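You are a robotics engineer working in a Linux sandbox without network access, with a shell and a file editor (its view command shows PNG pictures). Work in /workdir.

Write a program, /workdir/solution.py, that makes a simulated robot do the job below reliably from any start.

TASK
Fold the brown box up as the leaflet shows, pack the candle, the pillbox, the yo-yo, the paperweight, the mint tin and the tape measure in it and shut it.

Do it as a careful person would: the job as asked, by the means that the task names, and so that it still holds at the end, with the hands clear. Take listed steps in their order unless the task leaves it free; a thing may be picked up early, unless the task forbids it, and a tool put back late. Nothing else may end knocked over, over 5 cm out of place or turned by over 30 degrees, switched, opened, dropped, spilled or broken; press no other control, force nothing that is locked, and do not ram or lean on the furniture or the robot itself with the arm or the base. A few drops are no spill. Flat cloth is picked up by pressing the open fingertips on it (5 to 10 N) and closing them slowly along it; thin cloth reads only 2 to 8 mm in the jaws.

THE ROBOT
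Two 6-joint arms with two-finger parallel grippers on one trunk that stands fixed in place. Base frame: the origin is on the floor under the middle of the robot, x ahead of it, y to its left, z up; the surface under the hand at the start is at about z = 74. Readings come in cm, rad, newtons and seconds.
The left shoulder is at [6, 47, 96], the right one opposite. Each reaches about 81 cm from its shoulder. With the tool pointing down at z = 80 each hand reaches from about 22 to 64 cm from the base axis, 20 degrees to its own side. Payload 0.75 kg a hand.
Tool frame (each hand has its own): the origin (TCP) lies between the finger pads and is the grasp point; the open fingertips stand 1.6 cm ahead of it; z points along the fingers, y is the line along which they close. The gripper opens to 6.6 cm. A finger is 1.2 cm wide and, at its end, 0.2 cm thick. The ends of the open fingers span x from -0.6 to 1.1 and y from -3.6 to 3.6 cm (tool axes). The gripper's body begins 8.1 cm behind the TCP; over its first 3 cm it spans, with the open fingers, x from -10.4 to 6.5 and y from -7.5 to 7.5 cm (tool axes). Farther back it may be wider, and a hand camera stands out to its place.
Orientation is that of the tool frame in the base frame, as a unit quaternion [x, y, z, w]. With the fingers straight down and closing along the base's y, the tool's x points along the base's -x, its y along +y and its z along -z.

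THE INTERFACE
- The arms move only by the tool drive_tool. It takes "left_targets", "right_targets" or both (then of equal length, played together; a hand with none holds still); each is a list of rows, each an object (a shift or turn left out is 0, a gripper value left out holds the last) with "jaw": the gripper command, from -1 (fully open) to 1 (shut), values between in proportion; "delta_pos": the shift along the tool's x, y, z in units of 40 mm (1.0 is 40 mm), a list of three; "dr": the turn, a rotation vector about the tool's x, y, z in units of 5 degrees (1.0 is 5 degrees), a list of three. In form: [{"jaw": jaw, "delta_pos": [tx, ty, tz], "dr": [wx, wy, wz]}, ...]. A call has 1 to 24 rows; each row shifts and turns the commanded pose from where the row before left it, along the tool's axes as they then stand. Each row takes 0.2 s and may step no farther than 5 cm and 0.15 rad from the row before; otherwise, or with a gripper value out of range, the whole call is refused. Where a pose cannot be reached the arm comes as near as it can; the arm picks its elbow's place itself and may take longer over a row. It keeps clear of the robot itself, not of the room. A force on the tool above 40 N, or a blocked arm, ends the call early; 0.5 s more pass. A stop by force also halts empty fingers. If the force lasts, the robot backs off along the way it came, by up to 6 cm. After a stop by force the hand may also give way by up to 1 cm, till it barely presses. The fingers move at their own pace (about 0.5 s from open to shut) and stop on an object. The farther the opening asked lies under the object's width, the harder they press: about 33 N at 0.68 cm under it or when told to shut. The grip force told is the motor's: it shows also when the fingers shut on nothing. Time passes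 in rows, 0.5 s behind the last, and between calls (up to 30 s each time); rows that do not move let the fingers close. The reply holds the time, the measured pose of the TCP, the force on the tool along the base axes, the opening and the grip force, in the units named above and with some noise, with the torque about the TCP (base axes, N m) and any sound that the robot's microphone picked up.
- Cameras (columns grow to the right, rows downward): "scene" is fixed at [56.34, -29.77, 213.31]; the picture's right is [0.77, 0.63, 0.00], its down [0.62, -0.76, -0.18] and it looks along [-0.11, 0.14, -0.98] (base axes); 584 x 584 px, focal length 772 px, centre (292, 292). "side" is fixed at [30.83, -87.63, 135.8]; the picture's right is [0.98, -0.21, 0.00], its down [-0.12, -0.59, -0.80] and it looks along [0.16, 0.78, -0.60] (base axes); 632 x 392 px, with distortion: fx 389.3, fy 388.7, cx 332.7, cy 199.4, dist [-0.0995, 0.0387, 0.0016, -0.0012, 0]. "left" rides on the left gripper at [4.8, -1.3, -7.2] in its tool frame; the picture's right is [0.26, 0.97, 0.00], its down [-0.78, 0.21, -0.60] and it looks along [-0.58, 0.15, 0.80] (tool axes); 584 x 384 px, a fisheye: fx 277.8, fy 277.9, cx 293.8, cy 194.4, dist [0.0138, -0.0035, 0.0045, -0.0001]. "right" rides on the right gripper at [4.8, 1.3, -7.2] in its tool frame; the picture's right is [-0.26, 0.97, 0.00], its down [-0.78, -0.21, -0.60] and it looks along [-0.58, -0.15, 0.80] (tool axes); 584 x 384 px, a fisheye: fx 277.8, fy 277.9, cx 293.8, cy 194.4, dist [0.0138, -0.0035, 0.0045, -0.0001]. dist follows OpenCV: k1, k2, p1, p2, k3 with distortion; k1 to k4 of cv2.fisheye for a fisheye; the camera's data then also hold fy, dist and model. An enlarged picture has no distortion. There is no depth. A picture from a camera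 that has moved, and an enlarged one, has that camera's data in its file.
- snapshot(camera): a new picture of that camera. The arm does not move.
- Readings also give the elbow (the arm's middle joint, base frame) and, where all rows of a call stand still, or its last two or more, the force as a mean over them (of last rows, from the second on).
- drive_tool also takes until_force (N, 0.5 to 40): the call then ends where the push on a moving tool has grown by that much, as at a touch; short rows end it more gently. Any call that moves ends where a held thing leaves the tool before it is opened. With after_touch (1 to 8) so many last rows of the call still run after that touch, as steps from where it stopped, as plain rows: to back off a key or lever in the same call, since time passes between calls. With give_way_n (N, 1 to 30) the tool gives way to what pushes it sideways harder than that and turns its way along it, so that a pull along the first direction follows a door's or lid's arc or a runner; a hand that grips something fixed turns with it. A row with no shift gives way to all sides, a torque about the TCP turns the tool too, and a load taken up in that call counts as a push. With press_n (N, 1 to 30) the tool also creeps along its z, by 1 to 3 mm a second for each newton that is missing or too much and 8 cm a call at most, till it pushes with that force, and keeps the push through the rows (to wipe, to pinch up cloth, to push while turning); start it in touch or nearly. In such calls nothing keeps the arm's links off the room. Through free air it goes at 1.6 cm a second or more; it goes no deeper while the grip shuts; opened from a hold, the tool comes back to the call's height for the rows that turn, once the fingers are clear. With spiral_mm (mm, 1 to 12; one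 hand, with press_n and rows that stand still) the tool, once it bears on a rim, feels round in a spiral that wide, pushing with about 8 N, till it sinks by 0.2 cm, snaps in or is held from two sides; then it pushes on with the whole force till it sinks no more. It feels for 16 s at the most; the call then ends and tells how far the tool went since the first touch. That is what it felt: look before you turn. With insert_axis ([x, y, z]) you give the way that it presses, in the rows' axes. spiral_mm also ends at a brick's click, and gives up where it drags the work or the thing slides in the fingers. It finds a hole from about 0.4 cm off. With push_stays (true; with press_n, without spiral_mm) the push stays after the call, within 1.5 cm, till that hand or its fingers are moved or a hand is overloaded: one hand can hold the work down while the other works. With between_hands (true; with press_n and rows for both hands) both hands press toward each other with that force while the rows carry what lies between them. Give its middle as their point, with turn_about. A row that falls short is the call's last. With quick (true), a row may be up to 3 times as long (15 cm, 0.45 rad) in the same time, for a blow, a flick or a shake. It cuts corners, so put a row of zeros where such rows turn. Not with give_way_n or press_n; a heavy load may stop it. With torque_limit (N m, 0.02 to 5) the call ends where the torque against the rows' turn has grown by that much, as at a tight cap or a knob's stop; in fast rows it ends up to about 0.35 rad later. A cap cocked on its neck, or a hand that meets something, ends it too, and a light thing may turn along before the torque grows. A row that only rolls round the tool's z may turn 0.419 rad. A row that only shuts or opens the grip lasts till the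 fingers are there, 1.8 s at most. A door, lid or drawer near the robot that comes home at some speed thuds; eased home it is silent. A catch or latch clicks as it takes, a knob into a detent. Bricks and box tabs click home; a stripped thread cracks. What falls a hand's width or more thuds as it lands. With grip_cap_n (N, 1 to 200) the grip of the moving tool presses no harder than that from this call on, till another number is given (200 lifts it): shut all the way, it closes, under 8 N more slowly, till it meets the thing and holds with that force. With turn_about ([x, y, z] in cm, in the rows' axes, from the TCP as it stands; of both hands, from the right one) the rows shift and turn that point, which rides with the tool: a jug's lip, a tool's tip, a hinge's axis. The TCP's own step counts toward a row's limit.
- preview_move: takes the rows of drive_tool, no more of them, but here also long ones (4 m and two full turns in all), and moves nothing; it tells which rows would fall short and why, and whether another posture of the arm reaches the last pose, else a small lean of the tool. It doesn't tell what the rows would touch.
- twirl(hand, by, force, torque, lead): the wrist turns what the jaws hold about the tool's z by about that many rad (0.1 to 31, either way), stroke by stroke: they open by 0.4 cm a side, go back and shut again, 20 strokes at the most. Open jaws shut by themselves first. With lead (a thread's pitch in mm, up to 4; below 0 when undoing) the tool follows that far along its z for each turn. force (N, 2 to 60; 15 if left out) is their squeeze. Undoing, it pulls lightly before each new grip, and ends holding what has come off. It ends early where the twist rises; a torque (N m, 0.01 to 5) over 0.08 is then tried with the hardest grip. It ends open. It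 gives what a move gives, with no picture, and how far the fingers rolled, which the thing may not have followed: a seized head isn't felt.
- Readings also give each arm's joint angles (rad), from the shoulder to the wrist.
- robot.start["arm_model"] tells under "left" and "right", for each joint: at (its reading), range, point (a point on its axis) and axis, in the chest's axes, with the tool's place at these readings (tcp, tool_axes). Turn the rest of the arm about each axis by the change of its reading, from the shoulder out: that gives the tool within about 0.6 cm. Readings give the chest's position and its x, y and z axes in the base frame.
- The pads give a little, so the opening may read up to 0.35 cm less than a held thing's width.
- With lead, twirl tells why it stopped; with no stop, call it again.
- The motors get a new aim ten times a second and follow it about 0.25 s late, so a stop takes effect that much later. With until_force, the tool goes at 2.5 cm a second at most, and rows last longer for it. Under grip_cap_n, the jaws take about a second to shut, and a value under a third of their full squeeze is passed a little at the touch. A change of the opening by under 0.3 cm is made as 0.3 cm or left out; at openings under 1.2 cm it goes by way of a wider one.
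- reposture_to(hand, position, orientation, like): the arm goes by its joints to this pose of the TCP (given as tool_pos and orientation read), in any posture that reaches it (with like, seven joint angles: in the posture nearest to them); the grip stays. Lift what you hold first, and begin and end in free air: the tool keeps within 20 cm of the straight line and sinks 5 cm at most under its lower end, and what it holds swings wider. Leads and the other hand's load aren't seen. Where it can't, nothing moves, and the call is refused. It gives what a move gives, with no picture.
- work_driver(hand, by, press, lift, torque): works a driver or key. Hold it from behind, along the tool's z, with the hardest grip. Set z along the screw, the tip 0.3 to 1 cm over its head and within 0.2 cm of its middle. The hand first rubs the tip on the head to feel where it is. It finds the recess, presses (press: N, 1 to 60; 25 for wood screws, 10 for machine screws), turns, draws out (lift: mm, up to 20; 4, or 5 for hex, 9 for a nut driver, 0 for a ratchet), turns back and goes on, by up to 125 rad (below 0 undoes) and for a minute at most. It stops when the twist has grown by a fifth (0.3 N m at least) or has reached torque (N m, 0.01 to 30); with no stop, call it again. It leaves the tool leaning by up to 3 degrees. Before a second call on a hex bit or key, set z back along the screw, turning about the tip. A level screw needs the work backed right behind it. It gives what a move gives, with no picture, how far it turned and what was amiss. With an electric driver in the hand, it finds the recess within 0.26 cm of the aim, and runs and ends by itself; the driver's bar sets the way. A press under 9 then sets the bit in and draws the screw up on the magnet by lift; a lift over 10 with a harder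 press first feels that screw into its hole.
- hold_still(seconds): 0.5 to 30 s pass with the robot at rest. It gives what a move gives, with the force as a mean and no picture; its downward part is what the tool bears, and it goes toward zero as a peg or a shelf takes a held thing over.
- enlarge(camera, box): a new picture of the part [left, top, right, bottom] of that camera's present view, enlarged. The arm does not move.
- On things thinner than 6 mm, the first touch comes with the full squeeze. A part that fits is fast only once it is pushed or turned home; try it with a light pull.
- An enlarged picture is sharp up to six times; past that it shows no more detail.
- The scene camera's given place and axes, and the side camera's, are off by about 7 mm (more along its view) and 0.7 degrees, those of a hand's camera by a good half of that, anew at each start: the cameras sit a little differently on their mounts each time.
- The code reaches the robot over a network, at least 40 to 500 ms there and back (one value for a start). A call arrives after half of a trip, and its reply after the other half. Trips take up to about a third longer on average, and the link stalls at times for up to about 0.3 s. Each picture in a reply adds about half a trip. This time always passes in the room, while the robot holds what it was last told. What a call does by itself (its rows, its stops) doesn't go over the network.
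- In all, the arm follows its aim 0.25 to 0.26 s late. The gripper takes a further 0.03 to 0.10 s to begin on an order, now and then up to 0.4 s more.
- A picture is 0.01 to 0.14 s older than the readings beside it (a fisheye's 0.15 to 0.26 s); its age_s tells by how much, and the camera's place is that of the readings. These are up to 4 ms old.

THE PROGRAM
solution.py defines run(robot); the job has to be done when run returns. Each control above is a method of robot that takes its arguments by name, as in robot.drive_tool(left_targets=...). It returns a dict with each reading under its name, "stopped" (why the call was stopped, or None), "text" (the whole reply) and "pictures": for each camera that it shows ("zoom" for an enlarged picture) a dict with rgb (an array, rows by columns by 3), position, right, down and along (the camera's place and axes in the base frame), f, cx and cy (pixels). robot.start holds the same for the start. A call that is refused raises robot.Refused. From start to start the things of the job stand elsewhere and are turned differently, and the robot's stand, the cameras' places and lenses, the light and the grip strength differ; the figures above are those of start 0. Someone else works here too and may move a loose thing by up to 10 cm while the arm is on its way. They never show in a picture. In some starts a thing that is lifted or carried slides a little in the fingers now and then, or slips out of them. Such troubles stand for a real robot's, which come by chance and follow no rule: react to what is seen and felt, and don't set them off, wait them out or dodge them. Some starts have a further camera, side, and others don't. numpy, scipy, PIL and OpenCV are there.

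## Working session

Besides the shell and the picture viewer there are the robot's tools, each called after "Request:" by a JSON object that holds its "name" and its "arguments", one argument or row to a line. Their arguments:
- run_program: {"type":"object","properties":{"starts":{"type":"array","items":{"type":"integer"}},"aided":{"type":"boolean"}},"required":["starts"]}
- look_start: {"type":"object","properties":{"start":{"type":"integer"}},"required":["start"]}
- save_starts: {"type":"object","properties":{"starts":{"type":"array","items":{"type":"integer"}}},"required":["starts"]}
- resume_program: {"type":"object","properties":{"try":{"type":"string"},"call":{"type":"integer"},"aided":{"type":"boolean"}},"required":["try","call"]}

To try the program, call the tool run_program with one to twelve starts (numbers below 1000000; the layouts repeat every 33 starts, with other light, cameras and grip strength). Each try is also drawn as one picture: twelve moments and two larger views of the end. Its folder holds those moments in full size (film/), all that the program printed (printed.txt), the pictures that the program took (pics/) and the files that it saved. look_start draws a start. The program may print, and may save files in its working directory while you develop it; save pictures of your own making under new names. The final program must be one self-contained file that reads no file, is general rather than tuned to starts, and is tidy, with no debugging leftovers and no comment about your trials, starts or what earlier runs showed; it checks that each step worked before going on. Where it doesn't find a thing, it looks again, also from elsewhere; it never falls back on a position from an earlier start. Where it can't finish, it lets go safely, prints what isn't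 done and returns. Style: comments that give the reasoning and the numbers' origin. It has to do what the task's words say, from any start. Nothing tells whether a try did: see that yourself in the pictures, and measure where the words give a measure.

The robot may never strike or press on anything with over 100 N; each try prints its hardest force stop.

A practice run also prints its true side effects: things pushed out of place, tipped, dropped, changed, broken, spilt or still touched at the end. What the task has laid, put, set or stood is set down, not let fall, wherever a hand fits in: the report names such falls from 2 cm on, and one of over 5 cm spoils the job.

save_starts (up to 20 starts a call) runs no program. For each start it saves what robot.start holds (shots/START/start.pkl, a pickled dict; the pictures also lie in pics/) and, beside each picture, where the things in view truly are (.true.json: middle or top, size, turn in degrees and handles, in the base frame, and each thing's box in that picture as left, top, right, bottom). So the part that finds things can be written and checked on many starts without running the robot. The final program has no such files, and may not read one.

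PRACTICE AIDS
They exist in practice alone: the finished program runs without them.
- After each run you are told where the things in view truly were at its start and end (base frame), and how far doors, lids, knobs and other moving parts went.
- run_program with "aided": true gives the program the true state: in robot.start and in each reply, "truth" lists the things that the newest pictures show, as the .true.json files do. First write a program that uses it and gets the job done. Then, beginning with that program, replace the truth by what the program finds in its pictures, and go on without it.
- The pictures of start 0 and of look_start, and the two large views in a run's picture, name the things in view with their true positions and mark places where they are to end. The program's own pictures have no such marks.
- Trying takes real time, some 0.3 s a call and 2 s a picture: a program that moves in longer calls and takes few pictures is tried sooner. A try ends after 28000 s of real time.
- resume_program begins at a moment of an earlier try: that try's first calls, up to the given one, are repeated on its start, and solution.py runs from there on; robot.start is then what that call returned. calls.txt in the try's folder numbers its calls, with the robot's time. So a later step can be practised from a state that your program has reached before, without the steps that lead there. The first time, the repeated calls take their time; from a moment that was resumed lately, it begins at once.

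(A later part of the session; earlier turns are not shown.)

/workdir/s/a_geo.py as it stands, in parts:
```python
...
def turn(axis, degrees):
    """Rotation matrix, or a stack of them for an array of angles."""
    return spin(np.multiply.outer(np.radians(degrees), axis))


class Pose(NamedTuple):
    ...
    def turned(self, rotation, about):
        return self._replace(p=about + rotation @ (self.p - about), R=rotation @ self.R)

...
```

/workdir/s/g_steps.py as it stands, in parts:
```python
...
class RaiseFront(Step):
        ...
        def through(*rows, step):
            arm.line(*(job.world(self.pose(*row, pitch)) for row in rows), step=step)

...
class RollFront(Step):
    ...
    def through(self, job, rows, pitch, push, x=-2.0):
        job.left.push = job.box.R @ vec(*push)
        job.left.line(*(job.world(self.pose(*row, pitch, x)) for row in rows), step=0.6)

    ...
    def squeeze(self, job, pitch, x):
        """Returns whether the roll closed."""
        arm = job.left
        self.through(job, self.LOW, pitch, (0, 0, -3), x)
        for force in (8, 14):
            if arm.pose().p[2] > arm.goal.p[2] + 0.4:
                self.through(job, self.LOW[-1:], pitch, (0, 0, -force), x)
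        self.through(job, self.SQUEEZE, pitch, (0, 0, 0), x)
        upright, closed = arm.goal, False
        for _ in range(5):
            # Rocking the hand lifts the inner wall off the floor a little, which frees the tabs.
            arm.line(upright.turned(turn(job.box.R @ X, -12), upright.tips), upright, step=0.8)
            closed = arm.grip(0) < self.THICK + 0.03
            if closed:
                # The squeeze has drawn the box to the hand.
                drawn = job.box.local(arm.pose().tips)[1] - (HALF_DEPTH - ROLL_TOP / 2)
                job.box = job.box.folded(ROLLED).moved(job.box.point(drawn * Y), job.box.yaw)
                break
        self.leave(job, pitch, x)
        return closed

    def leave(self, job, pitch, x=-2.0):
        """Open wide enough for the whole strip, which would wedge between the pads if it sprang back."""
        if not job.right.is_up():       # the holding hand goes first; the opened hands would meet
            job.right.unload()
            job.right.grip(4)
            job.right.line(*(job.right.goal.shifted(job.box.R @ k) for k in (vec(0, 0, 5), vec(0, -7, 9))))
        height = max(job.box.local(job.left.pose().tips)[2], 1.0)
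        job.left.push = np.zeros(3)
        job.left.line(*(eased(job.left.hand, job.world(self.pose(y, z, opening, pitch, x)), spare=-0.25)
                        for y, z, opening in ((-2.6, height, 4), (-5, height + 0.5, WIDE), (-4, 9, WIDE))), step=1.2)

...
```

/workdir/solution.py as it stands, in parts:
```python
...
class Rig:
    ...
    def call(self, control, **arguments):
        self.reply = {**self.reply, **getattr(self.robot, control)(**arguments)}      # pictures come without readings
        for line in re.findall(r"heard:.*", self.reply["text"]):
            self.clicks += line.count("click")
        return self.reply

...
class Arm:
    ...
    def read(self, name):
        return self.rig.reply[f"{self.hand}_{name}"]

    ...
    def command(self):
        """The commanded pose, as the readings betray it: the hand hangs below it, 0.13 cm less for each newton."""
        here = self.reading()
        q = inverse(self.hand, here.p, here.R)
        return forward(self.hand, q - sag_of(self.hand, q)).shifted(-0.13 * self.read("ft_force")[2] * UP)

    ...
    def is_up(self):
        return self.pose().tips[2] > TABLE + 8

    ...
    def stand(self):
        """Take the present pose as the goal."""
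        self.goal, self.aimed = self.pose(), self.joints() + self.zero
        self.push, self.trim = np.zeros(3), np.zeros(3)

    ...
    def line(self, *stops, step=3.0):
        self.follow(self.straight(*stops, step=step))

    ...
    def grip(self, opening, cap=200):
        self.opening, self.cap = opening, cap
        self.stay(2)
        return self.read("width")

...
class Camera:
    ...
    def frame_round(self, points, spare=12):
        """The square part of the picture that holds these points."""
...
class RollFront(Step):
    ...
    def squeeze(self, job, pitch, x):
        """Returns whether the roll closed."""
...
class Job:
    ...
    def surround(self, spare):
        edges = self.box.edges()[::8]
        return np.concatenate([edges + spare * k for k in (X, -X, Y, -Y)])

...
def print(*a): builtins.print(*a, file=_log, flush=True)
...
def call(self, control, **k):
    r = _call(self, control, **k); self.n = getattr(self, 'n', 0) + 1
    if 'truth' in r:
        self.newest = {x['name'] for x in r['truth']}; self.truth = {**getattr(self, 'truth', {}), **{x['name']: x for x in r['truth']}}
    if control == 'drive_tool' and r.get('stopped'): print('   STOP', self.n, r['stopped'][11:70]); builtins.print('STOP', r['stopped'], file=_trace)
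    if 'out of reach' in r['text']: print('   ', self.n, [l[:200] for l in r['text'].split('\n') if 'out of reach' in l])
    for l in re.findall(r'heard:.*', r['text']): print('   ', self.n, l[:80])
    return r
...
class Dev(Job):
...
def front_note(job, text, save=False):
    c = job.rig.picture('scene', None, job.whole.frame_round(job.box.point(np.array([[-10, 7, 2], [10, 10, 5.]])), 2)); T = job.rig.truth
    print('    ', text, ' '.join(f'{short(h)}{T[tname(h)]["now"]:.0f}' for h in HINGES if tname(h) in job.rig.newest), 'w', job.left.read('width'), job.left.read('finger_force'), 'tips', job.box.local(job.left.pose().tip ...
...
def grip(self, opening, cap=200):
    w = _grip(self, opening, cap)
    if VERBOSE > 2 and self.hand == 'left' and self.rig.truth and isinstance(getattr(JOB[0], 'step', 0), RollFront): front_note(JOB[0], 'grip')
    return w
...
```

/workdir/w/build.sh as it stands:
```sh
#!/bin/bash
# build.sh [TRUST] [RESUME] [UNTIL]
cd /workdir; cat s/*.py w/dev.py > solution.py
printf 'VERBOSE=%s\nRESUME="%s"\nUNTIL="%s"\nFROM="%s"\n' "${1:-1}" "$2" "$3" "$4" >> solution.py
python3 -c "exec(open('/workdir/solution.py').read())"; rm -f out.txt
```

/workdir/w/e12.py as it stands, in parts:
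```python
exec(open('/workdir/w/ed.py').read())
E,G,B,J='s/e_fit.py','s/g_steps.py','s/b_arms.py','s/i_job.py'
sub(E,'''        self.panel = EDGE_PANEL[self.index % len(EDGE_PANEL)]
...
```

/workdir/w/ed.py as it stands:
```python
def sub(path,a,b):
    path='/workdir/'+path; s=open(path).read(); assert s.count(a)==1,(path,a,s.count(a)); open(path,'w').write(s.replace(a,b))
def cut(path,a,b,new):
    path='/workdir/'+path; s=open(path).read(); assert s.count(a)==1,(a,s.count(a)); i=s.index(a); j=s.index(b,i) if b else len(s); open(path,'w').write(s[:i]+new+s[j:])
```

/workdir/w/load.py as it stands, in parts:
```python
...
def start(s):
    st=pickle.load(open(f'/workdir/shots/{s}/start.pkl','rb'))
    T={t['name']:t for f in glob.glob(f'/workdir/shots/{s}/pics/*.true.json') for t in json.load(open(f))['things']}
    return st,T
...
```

```bash
cd /workdir; w/build.sh 3 "090_start24/state_508.pkl" "folding the far wing" ""; cat > w/x1.py <<'E'
def run(robot):
    try:
        job = Dev(robot); job.rig.n = 526; job.step = st = job.steps[0]; job.rig.truth = {x['name']: x for x in robot.start.get('truth', [])}
        for arm in job.rig.arms: arm.sent = arm.command(); arm.stand()
        job.right.opening, job.left.opening = 4, 2.8
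        front_note(job, 'at stop'); job.rig.call('snapshot', camera='left'); job.rig.call('enlarge', camera='scene', box=[int(k) for k in job.whole.frame_round(job.surround(2))])
        T = job.rig.truth; print({k: (v.get('now'), v.get('centre')) for k, v in T.items() if 'brown' in k})
        print(st.squeeze(job, -12, -2.0))
    except Exception: print(traceback.format_exc()[-900:])
E
cat w/x1.py >> solution.py
```

```text
(no output)
```

Request:
{"name": "resume_program", "arguments": {
  "try": "090_start24",
  "call": 526,
  "aided": true
}}

```text
start 24: the program ran to its end; ended at 942 s after 25 calls; force stops 0; side effects: none; picture: runs/092_start24/film.png
truly, at the start (base frame, cm): brown box middle [43.9, -7.4, 74.1], turned -171.0 degrees; candle middle [68.0, 20.6, 76.2], turned 90.0 degrees; brown box inside top [44.0, -7.6, 74.3], turned -171.0 degrees; pillbox middle [68.0, 29.6, 75.8], turned 90.0 degrees; yo-yo middle [59.0, 20.6, 76.2], turned 90.0 degrees; paperweight middle [59.0, 29.6, 75.9], turned 90.0 degrees; mint tin middle [50.0, 20.6, 75.7], turned 90.0 degrees; tape measure middle [50.3, 29.6, 75.7], turned 90.0 degrees; brown box right side middle [31.7, -9.5, 74.1], turned to 0.0 degrees (shut 90.0, open 0.0); brown box right front ear middle [29.9, 1.6, 74.1], turned to -0.0 degrees (shut 90.0, open 0.0); brown box front wall middle [42.2, 3.3, 74.1], turned to -0.0 degrees (shut 90.0, open 0.0); brown box right back ear middle [33.5, -20.2, 74.1], turned to 0.0 degrees (shut 90.0, open 0.0); brown box wall top middle [41.7, 5.9, 74.1], turned to -0.0 degrees (shut 90.0, open 0.0); brown box back wall middle [45.7, -18.2, 74.1], turned to -0.0 degrees (shut 90.0, open 0.0); brown box inner wall middle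 [41.3, 8.4, 74.1], turned to 0.0 degrees (shut 90.0, open 0.0); blue kit board middle [59.0, 25.1, 74.4], turned 90.0 degrees
truly, at the end (base frame, cm): brown box middle [41.4, -11.5, 74.2], turned 178.0 degrees; candle middle [68.0, 20.6, 76.2], turned 90.0 degrees; brown box inside top [41.4, -11.7, 74.3], turned 178.0 degrees; pillbox middle [68.0, 29.6, 75.8], turned 90.0 degrees; yo-yo middle [59.0, 20.6, 76.2], turned 90.0 degrees; paperweight middle [59.0, 29.6, 75.9], turned 90.0 degrees; mint tin middle [50.0, 20.6, 75.7], turned 90.0 degrees; tape measure middle [50.3, 29.6, 75.7], turned 90.0 degrees; brown box inner wall middle [41.8, -2.3, 79.1], turned to 52.8 degrees (shut 90.0, open 0.0); brown box wall top middle [41.9, -0.1, 78.0], turned to 55.8 degrees (shut 90.0, open 0.0); brown box front wall middle [41.8, -1.4, 75.9], turned to 50.7 degrees (shut 90.0, open 0.0); brown box right front ear middle [34.2, -2.5, 76.7], turned to 81.7 degrees (shut 90.0, open 0.0); brown box right back ear middle [32.8, -20.7, 76.6], turned to 62.3 degrees (shut 90.0, open 0.0); brown box right side middle [31.0, -11.1, 76.4], turned to 83.1 degrees (shut 90.0, open 0.0); brown box back wall middle [40.9, -22.4, 74.2], turned to -0.0 degrees (shut 90.0, open 0.0); brown box right lid wing middle [29.0, -32.6, 74.2], turned to 0.8 degrees (shut 90.0, open 0.0)
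truly, parts that move: brown box right side turns from 90 (shut) to 0 (open) degrees: 0 at the start, 0 to 90.5 on the way, 83.1 at the end; brown box right front ear turns from 90 (shut) to 0 (open) degrees: -0 at the start, -0 to 93.4 on the way, 81.7 at the end; brown box front wall turns from 90 (shut) to 0 (open) degrees: -0 at the start, -0 to 90.7 on the way, 50.7 at the end; brown box right back ear turns from 90 (shut) to 0 (open) degrees: 0 at the start, 0 to 62.4 on the way, 62.3 at the end; brown box wall top turns from 90 (shut) to 0 (open) degrees: -0 at the start, -0 to 98.6 on the way, 55.8 at the end; brown box back wall turns from 90 (shut) to 0 (open) degrees: -0 at the start, -1.8 to 1.7 on the way, -0 at the end; brown box inner wall turns from 90 (shut) to 0 (open) degrees: 0 at the start, -1 to 91.5 on the way, 52.8 at the end; brown box lid flap turns from 90 (shut) to 0 (open) degrees: 0.5 at the start, 0.5 to 0.5 on the way, 0.5 at the end
```

```bash
cd /workdir; cat runs/092_start24/out.txt | cut -c1-700; cut -c1-150 runs/092_start24/trace.txt; ls runs/092_start24/pics | tail -20
```

```text
     at stop F87 T83 I58 B-2 ffe89 ns90 nfe89 nbe62 w 3.48 22.5 tips [-1.94  7.94  0.74] box [0.41 1.05 0.5 ]
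{'brown box': (None, [41.5, -10.0, 74.5]), 'brown box inside': (None, None), 'brown box inner wall': (58.9, [42.0, -3.2, 77.2]), 'brown box front wall': (86.5, [42.2, -1.2, 76.4]), 'brown box wall top': (82.4, [42.2, -1.3, 78.7]), 'brown box right back ear': (62.3, [32.8, -18.8, 77.1]), 'brown box right front ear': (89.4, [34.9, -1.0, 76.4]), 'brown box right side': (89.9, [31.3, -9.1, 76.8]), 'brown box left front ear': (89.4, [49.4, -2.2, 76.4]), 'brown box back wall': (-1.8, [40.6, -20.9, 74.9])}
     thru -2.4,0.6 F86 T78 I65 B-2 ffe89 ns90 nfe89 nbe62 w 3.35 19.1 tips [-2.16  7.75  0.69] box [0.13 0.83 0.4 ]
     thru -0.8,0.6 F86 T72 I72 B-2 ffe89 ns90 nfe89 nbe62 w 3.25 21.7 tips [-2.17  8.18  0.68] box [0.2  1.13 0.5 ]
     grip F86 T65 I81 B2 ffe89 ns90 nfe89 nbe62 w 3.1 22.6 tips [-1.94  8.19  1.02] box [0.5  1.25 0.4 ]
     grip F86 T63 I84 B1 ffe89 ns90 nfe89 nbe62 w 3.05 22.0 tips [-1.94  8.21  0.93] box [0.5  1.25 0.4 ]
     grip F86 T62 I86 B1 ffe89 ns90 nfe89 nbe62 w 3.0 20.4 tips [-1.9   8.24  0.89] box [0.6  1.26 0.3 ]
     grip F86 T60 I89 B2 ffe89 ns90 nfe89 nbe62 w 2.95 23.9 tips [-1.9   8.21  0.95] box [0.5  1.25 0.4 ]
     grip F86 T58 I91 B1 ffe89 ns90 nfe89 nbe62 w 2.88 22.9 tips [-1.93  8.3   0.92] box [0.5  1.25 0.4 ]
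False
530 911 l 6  [-2.    7.65  0.85] e [-0.16  0.1  -0.16] F [ 1. -3. 10.] p3 w2.8/3.35 f19.1 r [ 0.5  0.4 -0.3] box [0.1 0.8] 2 86.2 way [ 0  1  1 -1 -1 
532 914 l 8  [-2.    8.33  0.85] e [-0.17 -0.16 -0.17] F [ 13. -25.  -5.] p0 w0.3/3.25 f21.7 r [-0.1  0.1  0.2] box [0.2 1.1] 2 85.9 way [-1 -1  1 -1 
534 917 l 12  [-2.    8.33  0.85] e [ 0.06 -0.13  0.15] F [-11.  19.   6.] p0 w0.3/3.1 f23.3 r [-0.6  0.1  0.3] box [0.5 1.3] 2 85.8 way [ 1  1 -1 -1 
535 918 l 2  [-2.    8.33  0.85] e [ 0.06 -0.14  0.16] F [-10.  18.   6.] p0 w0.0/3.1 f22.6 r [-0.5  0.1  0.3] box [0.5 1.3] 2 85.9 way [ 1  1 -1 -1  
537 922 l 12  [-2.    8.33  0.85] e [ 0.06 -0.12  0.06] F [-10.  18.   7.] p0 w0.0/3.05 f21.7 r [-0.7  0.2  0.7] box [0.5 1.3] 1 85.9 way [ 1  1 -1 -1
538 923 l 2  [-2.    8.33  0.85] e [ 0.06 -0.12  0.07] F [-4.  8.  6.] p0 w0.0/3.05 f22.0 r [-0.5  0.3  0.6] box [0.5 1.3] 1 85.9 way [ 1  1 -1 -1  1 
540 926 l 12  [-2.    8.33  0.85] e [ 0.1  -0.1   0.04] F [-10.  18.   5.] p0 w0.0/3.0 f20.3 r [-0.7  0.3  0.7] box [0.6 1.3] 1 86.0 way [ 1  1 -1 -1 
541 927 l 2  [-2.    8.33  0.85] e [ 0.1  -0.1   0.04] F [-6. 13.  6.] p0 w0.0/3.0 f20.4 r [-0.8  0.2  0.7] box [0.6 1.3] 1 86.0 way [ 1  1 -1 -1  1  
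543 930 l 12  [-2.    8.33  0.85] e [ 0.09 -0.13  0.1 ] F [-11.  19.   5.] p0 w0.0/2.95 f24.0 r [-0.8  0.1  0.5] box [0.5 1.3] 2 86.1 way [ 1  1 -1 -1
544 932 l 2  [-2.    8.33  0.85] e [ 0.1  -0.13  0.1 ] F [-9. 17.  6.] p0 w0.0/2.95 f23.9 r [-0.8 -0.   0.6] box [0.5 1.3] 2 86.1 way [ 1  1 -1 -1  1 
546 935 l 12  [-2.    8.33  0.85] e [ 0.05 -0.03  0.07] F [-10.  20.   6.] p0 w0.0/2.9 f23.0 r [-0.7  0.3  0.5] box [0.5 1.3] 1 86.3 way [ 1  1 -1 -1 
547 936 l 2  [-2.    8.33  0.85] e [ 0.07 -0.04  0.07] F [-10.  19.   6.] p0 w0.0/2.88 f22.9 r [-0.8  0.3  0.5] box [0.5 1.3] 1 86.3 way [ 1  1 -1 -1 
549 937 r 2  [-9.98 -4.05  1.9 ] e [-0.06  0.01 -0.08] F [ 5.  8. -3.] p0 w4.0/4.0 f0.1 r [ 0.2 -0.1 -0. ] box [0.5 1.3] 1 86.3 way [-1 -1  1  1 -1 -1
550 939 r 5  [ -9.98 -11.05  10.9 ] e [-0.07  0.02 -0.34] F [ 6.  7. -4.] p0 w4.0/4.0 f0.1 r [0.  0.2 0.1] box [0.5 1.3] 1 86.3 way [-1 -1  1  0  1 -1
551 942 l 10  [-2.    7.95  9.25] e [-0.09  0.07 -0.54] F [ 2. -3. -7.] p0 w6.6/6.55 f0.0 r [0.1 0.4 0.2] box [ 0.4 -0.5] 0 50.7 way [-1 -1 -1  1  1 -
584_zoom.json
584_zoom.png
585_left.json
585_left.png
586_zoom.json
586_zoom.png
588_zoom.json
588_zoom.png
590_zoom.json
590_zoom.png
593_zoom.json
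593_zoom.png
596_zoom.json
596_zoom.png
599_zoom.json
599_zoom.png
602_zoom.json
602_zoom.png
605_zoom.json
605_zoom.png
```

```bash
cd /workdir; grep -n "def straddle" -A16 s/a_geo.py | head -60; python3 - <<'E'
exec(open('/workdir/w/ed.py').read())
sub('s/g_steps.py','''        self.through(job, self.LOW, pitch, (0, 0, -3), x)
        for force in (8, 14):
''','''        self.through(job, self.LOW, pitch, (0, 0, -3), x)
        if arm.read("width") > self.LOW[-1][2] + 0.3 and not job.right.is_up():
            self.free_edge(job)
        for force in (8, 14):
''')
sub('s/g_steps.py','''    def leave(self, job, pitch, x=-2.0):''','''    def free_edge(self, job):
        """An edge that the fingertip has passed sticks on the pad, till the finger leans over it."""
        arm, upright = job.left, job.left.goal
        job.right.grip(0)
        for _ in range(3):
            outer_tip = upright.tips + job.box.R @ Y * arm.read("width") / 2
            arm.line(upright.turned(turn(job.box.R @ X, -26), outer_tip), step=0.8)
            front_note(job, 'leaning')
            arm.line(upright, step=0.8)
            front_note(job, 'upright')
            if arm.read("width") < self.LOW[-1][2] + 0.05:
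                break
        job.right.grip(4)

    def leave(self, job, pitch, x=-2.0):''')
E
w/build.sh 3 "090_start24/state_508.pkl" "folding the far wing" ""; cat w/x1.py >> solution.py
```

```text
90:def straddle(tip, out, roll, width, sign, opening=None):
91-    """One fingertip on `tip`, the other `width` away in the direction `out` raised by `roll`.
92-
93-    `sign` picks between the two hand orientations that do this."""
94-    across = out * cos(roll) + UP * sin(roll)
95-    return hand_at(tip + across * width / 2, out * sin(roll) - UP * cos(roll), sign * across, opening)
96-
97-
98:def straddle_outer(tip, out, roll, width, sign, opening=None):
99-    """As `straddle`, but `tip` is the place of the outer fingertip."""
100-    return straddle(tip - (out * cos(roll) + UP * sin(roll)) * width, out, roll, width, sign, opening)
101-
102-
103-# ----------------------------------------------------------------------------------------------- arm model
104-# Link lengths and joint ranges are those of robot.start["arm_model"]; the arms mirror each other.
105-
106-SIDE = {"right": 1, "left": -1}
107-UPPER_ARM, FOREARM, HAND = vec(6, 0, 30), 30.0, 19.97
108-JOINT_RANGE = np.array([[-3.05, 3.05], [-1.81, 1.22], [0.04, 3.1], [-3.05, 3.05], [-1.83, 2.19],
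109-                        [-3.05, 3.05]])
110-# Radians that each joint yields per N m; the drives are soft enough to press by aiming past a surface.
111-SOFTNESS = vec(6, 2.5, 2.5, 10, 14, 40) / 1000
112-# Radians that each joint hangs below its aim when the upper arm, the forearm or the hand stands out level.
113-DROOP = np.array([[0, 0, 0], [12.7, 12.3, 1.75], [0, 4.8, 0.7], [0, 0, 4.6], [0, 0, 4.6], [0, 0, 0]]) / 1000
114-# Radians by which friction leaves each joint short of its aim; the shoulder's share grows with its load.
```

Request:
{"name": "resume_program", "arguments": {
  "try": "090_start24",
  "call": 526,
  "aided": true
}}

```text
start 24: the program ran to its end; ended at 971 s after 43 calls; force stops 0; side effects: none; picture: runs/093_start24/film.png
truly, at the start (base frame, cm): brown box middle [43.9, -7.4, 74.1], turned -171.0 degrees; candle middle [68.0, 20.6, 76.2], turned 90.0 degrees; brown box inside top [44.0, -7.6, 74.3], turned -171.0 degrees; pillbox middle [68.0, 29.6, 75.8], turned 90.0 degrees; yo-yo middle [59.0, 20.6, 76.2], turned 90.0 degrees; paperweight middle [59.0, 29.6, 75.9], turned 90.0 degrees; mint tin middle [50.0, 20.6, 75.7], turned 90.0 degrees; tape measure middle [50.3, 29.6, 75.7], turned 90.0 degrees; brown box right side middle [31.7, -9.5, 74.1], turned to 0.0 degrees (shut 90.0, open 0.0); brown box right front ear middle [29.9, 1.6, 74.1], turned to -0.0 degrees (shut 90.0, open 0.0); brown box front wall middle [42.2, 3.3, 74.1], turned to -0.0 degrees (shut 90.0, open 0.0); brown box right back ear middle [33.5, -20.2, 74.1], turned to 0.0 degrees (shut 90.0, open 0.0); brown box wall top middle [41.7, 5.9, 74.1], turned to -0.0 degrees (shut 90.0, open 0.0); brown box back wall middle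 [45.7, -18.2, 74.1], turned to -0.0 degrees (shut 90.0, open 0.0); brown box inner wall middle [41.3, 8.4, 74.1], turned to 0.0 degrees (shut 90.0, open 0.0); blue kit board middle [59.0, 25.1, 74.4], turned 90.0 degrees
truly, at the end (base frame, cm): brown box middle [41.4, -11.5, 74.2], turned 177.0 degrees; candle middle [68.0, 20.6, 76.2], turned 90.0 degrees; brown box inside top [41.4, -11.7, 74.3], turned 177.0 degrees; pillbox middle [68.0, 29.6, 75.8], turned 90.0 degrees; yo-yo middle [59.0, 20.6, 76.2], turned 90.0 degrees; paperweight middle [59.0, 29.6, 75.9], turned 90.0 degrees; mint tin middle [50.0, 20.6, 75.7], turned 90.0 degrees; tape measure middle [50.3, 29.6, 75.7], turned 90.0 degrees; brown box inner wall middle [41.9, -2.4, 78.9], turned to 66.1 degrees (shut 90.0, open 0.0); brown box wall top middle [42.0, -0.2, 78.0], turned to 48.5 degrees (shut 90.0, open 0.0); brown box front wall middle [42.0, -1.5, 75.9], turned to 51.4 degrees (shut 90.0, open 0.0); brown box right front ear middle [34.4, -2.5, 76.7], turned to 83.0 degrees (shut 90.0, open 0.0); brown box right back ear middle [32.8, -20.6, 76.6], turned to 62.3 degrees (shut 90.0, open 0.0); brown box right side middle [31.1, -11.0, 76.4], turned to 84.7 degrees (shut 90.0, open 0.0); brown box back wall middle [40.8, -22.5, 74.2], turned to -0.0 degrees (shut 90.0, open 0.0); brown box right lid wing middle [28.8, -32.5, 74.2], turned to 1.4 degrees (shut 90.0, open 0.0)
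truly, parts that move: brown box right side turns from 90 (shut) to 0 (open) degrees: 0 at the start, 0 to 92 on the way, 84.7 at the end; brown box right front ear turns from 90 (shut) to 0 (open) degrees: -0 at the start, -0 to 89.5 on the way, 83 at the end; brown box front wall turns from 90 (shut) to 0 (open) degrees: -0 at the start, -0 to 88.5 on the way, 51.4 at the end; brown box right back ear turns from 90 (shut) to 0 (open) degrees: 0 at the start, 0 to 62.4 on the way, 62.3 at the end; brown box wall top turns from 90 (shut) to 0 (open) degrees: -0 at the start, -0 to 84 on the way, 48.5 at the end; brown box back wall turns from 90 (shut) to 0 (open) degrees: -0 at the start, -1.8 to 1.6 on the way, -0 at the end; brown box inner wall turns from 90 (shut) to 0 (open) degrees: 0 at the start, 0 to 118.1 on the way, 66.1 at the end; brown box left side turns from 90 (shut) to 0 (open) degrees: 90 at the start, 88.8 to 90 on the way, 89 at the end
```

```bash
cd /workdir; cat runs/093_start24/out.txt | cut -c1-150; cut -c1-130 runs/093_start24/trace.txt
```

```text
     at stop F87 T83 I58 B-2 fs90 ns90 nfe89 nbe62 w 3.48 22.5 tips [-1.94  7.94  0.74] box [0.41 1.05 0.5 ]
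{'brown box': (None, [41.5, -10.0, 74.5]), 'brown box inside': (None, None), 'brown box inner wall': (58.8, [42.0, -3.2, 77.2]), 'brown box front wall
     thru -2.4,0.6 F86 T77 I66 B-1 fs90 ns90 nfe89 nbe62 w 3.33 23.5 tips [-2.18  7.77  0.63] box [0.13 0.83 0.2 ]
   STOP 533 row 12 (left hand): the held thing left the tool; the comma
     leaning F87 T63 I92 B0 fs90 ns92 nfe90 nbe62 w 2.65 19.3 tips [-2.03  8.11  0.95] box [0.58 1.46 1.3 ]
     upright F86 T69 I79 B0 ffe89 ns89 nfe89 nbe62 w 3.08 12.4 tips [-1.7   8.01  0.79] box [0.82 0.97 0.3 ]
   STOP 538 row 12 (left hand): the held thing left the tool; the comma
     leaning F87 T62 I93 B-0 fs89 ns92 nfe90 nbe62 w 2.65 20.2 tips [-1.76  8.25  0.94] box [0.88 1.58 1.4 ]
     upright F86 T67 I81 B0 fs89 ns89 nfe89 nbe62 w 3.05 12.6 tips [-1.51  8.12  0.73] box [1.01 1.09 0.3 ]
   STOP 543 row 12 (left hand): the held thing left the tool; the comma
   STOP 544 row 1 (left hand): the held thing left the tool; the comman
     leaning F87 T59 I96 B-0 fs89 ns92 nfe90 nbe62 w 2.62 18.9 tips [-1.72  8.38  0.93] box [1.07 1.69 1.3 ]
     upright F87 T59 I92 B2 fs89 ns89 nfe89 nbe62 w 2.8 23.3 tips [-1.22  8.19  1.03] box [1.42 1.01 0.4 ]
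     thru -0.8,0.6 F87 T54 I99 B0 ffe89 ns89 nfe89 nbe62 w 2.67 21.8 tips [-2.08  8.23  0.73] box [0.51 1.05 0.3 ]
     grip F87 T48 I105 B1 fs89 ns89 nfe89 nbe62 w 2.58 19.7 tips [-1.95  8.31  0.98] box [0.61 1.06 0.5 ]
     grip F88 T45 I110 B1 fs89 ns89 nfe89 nbe62 w 2.5 22.6 tips [-1.91  8.31  1.01] box [0.61 1.06 0.5 ]
     grip F88 T41 I114 B1 fs89 ns89 nfe90 nbe62 w 2.45 21.2 tips [-1.92  8.37  0.94] box [0.61 1.06 0.4 ]
     grip F88 T38 I116 B1 fs89 ns89 nfe90 nbe62 w 2.4 20.4 tips [-1.98  8.34  0.87] box [0.61 1.06 0.4 ]
     grip F88 T37 I118 B1 fs89 ns89 nfe90 nbe62 w 2.38 19.8 tips [-2.03  8.3   0.88] box [0.52 0.95 0.4 ]
False
530 912 l 6  [-2.    7.65  0.85] e [-0.18  0.12 -0.23] F [-4.  6. 10.] p3 w2.8/3.33 f23.5 r [ 0.6  0.4 -0.3] box [0.1 0.8] 1 86.1 
532 913 r 2  [-9.98 -4.05  1.9 ] e [-0.1  -0.03 -0.06] F [ 4.  7. -0.] p0 w0.0/0.2 f24.8 r [0.1 0.1 0.1] box [0.4 0.9] 0 86.0 way 
STOP stopped in row 12 (left hand): the held thing left the tool; the commanded pose is now the measured one
533 917 l 12  [-2.    7.81  1.57] e [-0.05  0.29 -0.62] F [ 2. -2. -0.] p3 w2.8/2.65 f19.9 r [ 0.7  0.4 -0.8] box [0.6 1.5] 4 87.1
534 917 l 1  [-2.    7.81  1.57] e [-0.03  0.3  -0.62] F [ 8. -8.  3.] p3 w2.8/2.65 f19.3 r [ 0.6  0.2 -0.7] box [0.6 1.5] 4 87.1 
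536 921 l 12  [-2.    7.65  0.85] e [ 0.3   0.36 -0.06] F [-11.  20.   8.] p3 w2.8/3.08 f12.4 r [0.3 0.1 0.7] box [0.8 1. ] 1 86.4
STOP stopped in row 12 (left hand): the held thing left the tool; the commanded pose is now the measured one
538 925 l 12  [-2.    7.81  1.53] e [ 0.23  0.45 -0.58] F [-0.  0. -0.] p3 w2.8/2.65 f19.5 r [ 1.1 -0.1 -0.8] box [0.9 1.6] 5 87.2
539 926 l 1  [-2.    7.81  1.53] e [ 0.24  0.45 -0.59] F [ 6. -5.  3.] p3 w2.8/2.65 f20.2 r [ 0.9 -0.2 -0.5] box [0.9 1.6] 5 87.2 
541 930 l 12  [-2.    7.65  0.85] e [ 0.49  0.47 -0.12] F [-10.  20.   7.] p3 w2.8/3.05 f12.6 r [-0.   0.   1.1] box [1.  1.1] 1 8
STOP stopped in row 12 (left hand): the held thing left the tool; the commanded pose is now the measured one
543 934 l 12  [-2.    7.8   1.52] e [ 0.43  0.35 -0.39] F [ 1. -1.  1.] p3 w2.8/3.0 f5.5 r [ 0.8 -0.5 -0.6] box [1.1 1.6] 5 86.5 w
STOP stopped in row 1 (left hand): the held thing left the tool; the commanded pose is now the measured one
544 935 l 1  [-2.    7.8   1.52] e [ 0.28  0.57 -0.58] F [ 4. -3.  1.] p3 w2.8/2.62 f19.7 r [ 0.9  0.  -0.4] box [1.1 1.7] 4 87.3 
545 936 l 1  [-2.    7.8   1.52] e [ 0.28  0.58 -0.59] F [ 7. -6.  1.] p3 w2.8/2.62 f18.9 r [ 0.9  0.3 -0.3] box [1.1 1.7] 4 87.3 
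547 939 l 12  [-2.    7.65  0.85] e [0.78 0.54 0.17] F [-9. 21.  8.] p3 w2.8/2.8 f23.3 r [-0.3  0.   1.4] box [1.4 1.1] 2 86.7 way
549 941 r 2  [-9.98 -4.05  1.9 ] e [0.2  0.03 0.05] F [ 6.  7. -4.] p0 w4.0/4.0 f0.1 r [ 0.8 -0.4  0.1] box [1.1 0.9] 1 86.8 way [
550 943 l 8  [-2.    8.33  0.85] e [-0.08 -0.1  -0.12] F [ 14. -25.  -6.] p0 w0.3/2.67 f21.8 r [-0.2  0.1  0.5] box [0.5 1.1] 1 87
552 946 l 12  [-2.    8.33  0.85] e [ 0.05 -0.01  0.13] F [-10.  21.   5.] p0 w0.3/2.58 f19.8 r [-0.2  0.2  0.2] box [0.6 1.2] 2 8
553 947 l 2  [-2.    8.33  0.85] e [ 0.05 -0.02  0.13] F [-10.  20.   6.] p0 w0.0/2.58 f19.7 r [-0.   0.2  0.2] box [0.6 1.1] 2 87
555 951 l 12  [-2.    8.33  0.85] e [0.05 0.01 0.12] F [-11.  20.   5.] p0 w0.0/2.5 f23.1 r [-0.5  0.4 -0. ] box [0.6 1.2] 2 87.8 
556 952 l 2  [-2.    8.33  0.85] e [ 0.09 -0.03  0.15] F [-6. 12.  5.] p0 w0.0/2.5 f22.6 r [-0.4  0.   0. ] box [0.6 1.1] 2 87.8 w
558 955 l 12  [-2.    8.33  0.85] e [0.07 0.04 0.08] F [-11.  19.   6.] p0 w0.0/2.45 f21.5 r [-0.3  0.2  0.3] box [0.6 1.1] 1 88.1
559 956 l 2  [-2.    8.33  0.85] e [0.08 0.04 0.09] F [-11.  19.   5.] p0 w0.0/2.45 f21.2 r [-0.2  0.1  0.3] box [0.6 1.1] 1 88.1 
561 959 l 12  [-2.    8.33  0.85] e [0.01 0.02 0.02] F [-11.  19.   4.] p0 w0.0/2.4 f20.4 r [-0.4  0.4  0.2] box [0.6 1.1] 1 88.4 
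562 960 l 2  [-2.    8.33  0.85] e [0.02 0.   0.01] F [-11.  19.   5.] p0 w0.0/2.4 f20.4 r [-0.5  0.4  0.2] box [0.6 1.1] 1 88.3 w
564 964 l 12  [-2.    8.33  0.85] e [-0.05 -0.03  0.02] F [-11.  19.   4.] p0 w0.0/2.4 f20.2 r [-0.6  0.4  0.4] box [0.5 1.1] 1 88
565 965 l 2  [-2.    8.33  0.85] e [-0.03 -0.04  0.02] F [-11.  20.   5.] p0 w0.0/2.38 f19.8 r [-0.5  0.4  0.3] box [0.5 1.1] 1 88
567 966 r 2  [-9.98 -4.05  1.9 ] e [ 0.05 -0.06  0.13] F [ 1.  2. -2.] p0 w4.0/4.0 f0.1 r [ 0.8 -0.4 -0. ] box [0.6 1. ] 1 88.5 wa
568 968 r 5  [ -9.98 -11.05  10.9 ] e [-0.   -0.02 -0.25] F [ 6.  8. -4.] p0 w4.0/4.0 f0.0 r [ 0.   0.2 -0.3] box [0.6 1. ] 1 88.5
569 970 l 10  [-2.    7.95  9.25] e [-0.02  0.02 -0.22] F [ 6. -8. -6.] p0 w6.6/6.6 f0.1 r [-0.1  0.4  0. ] box [ 0.4 -0.5] 0 51.4
```

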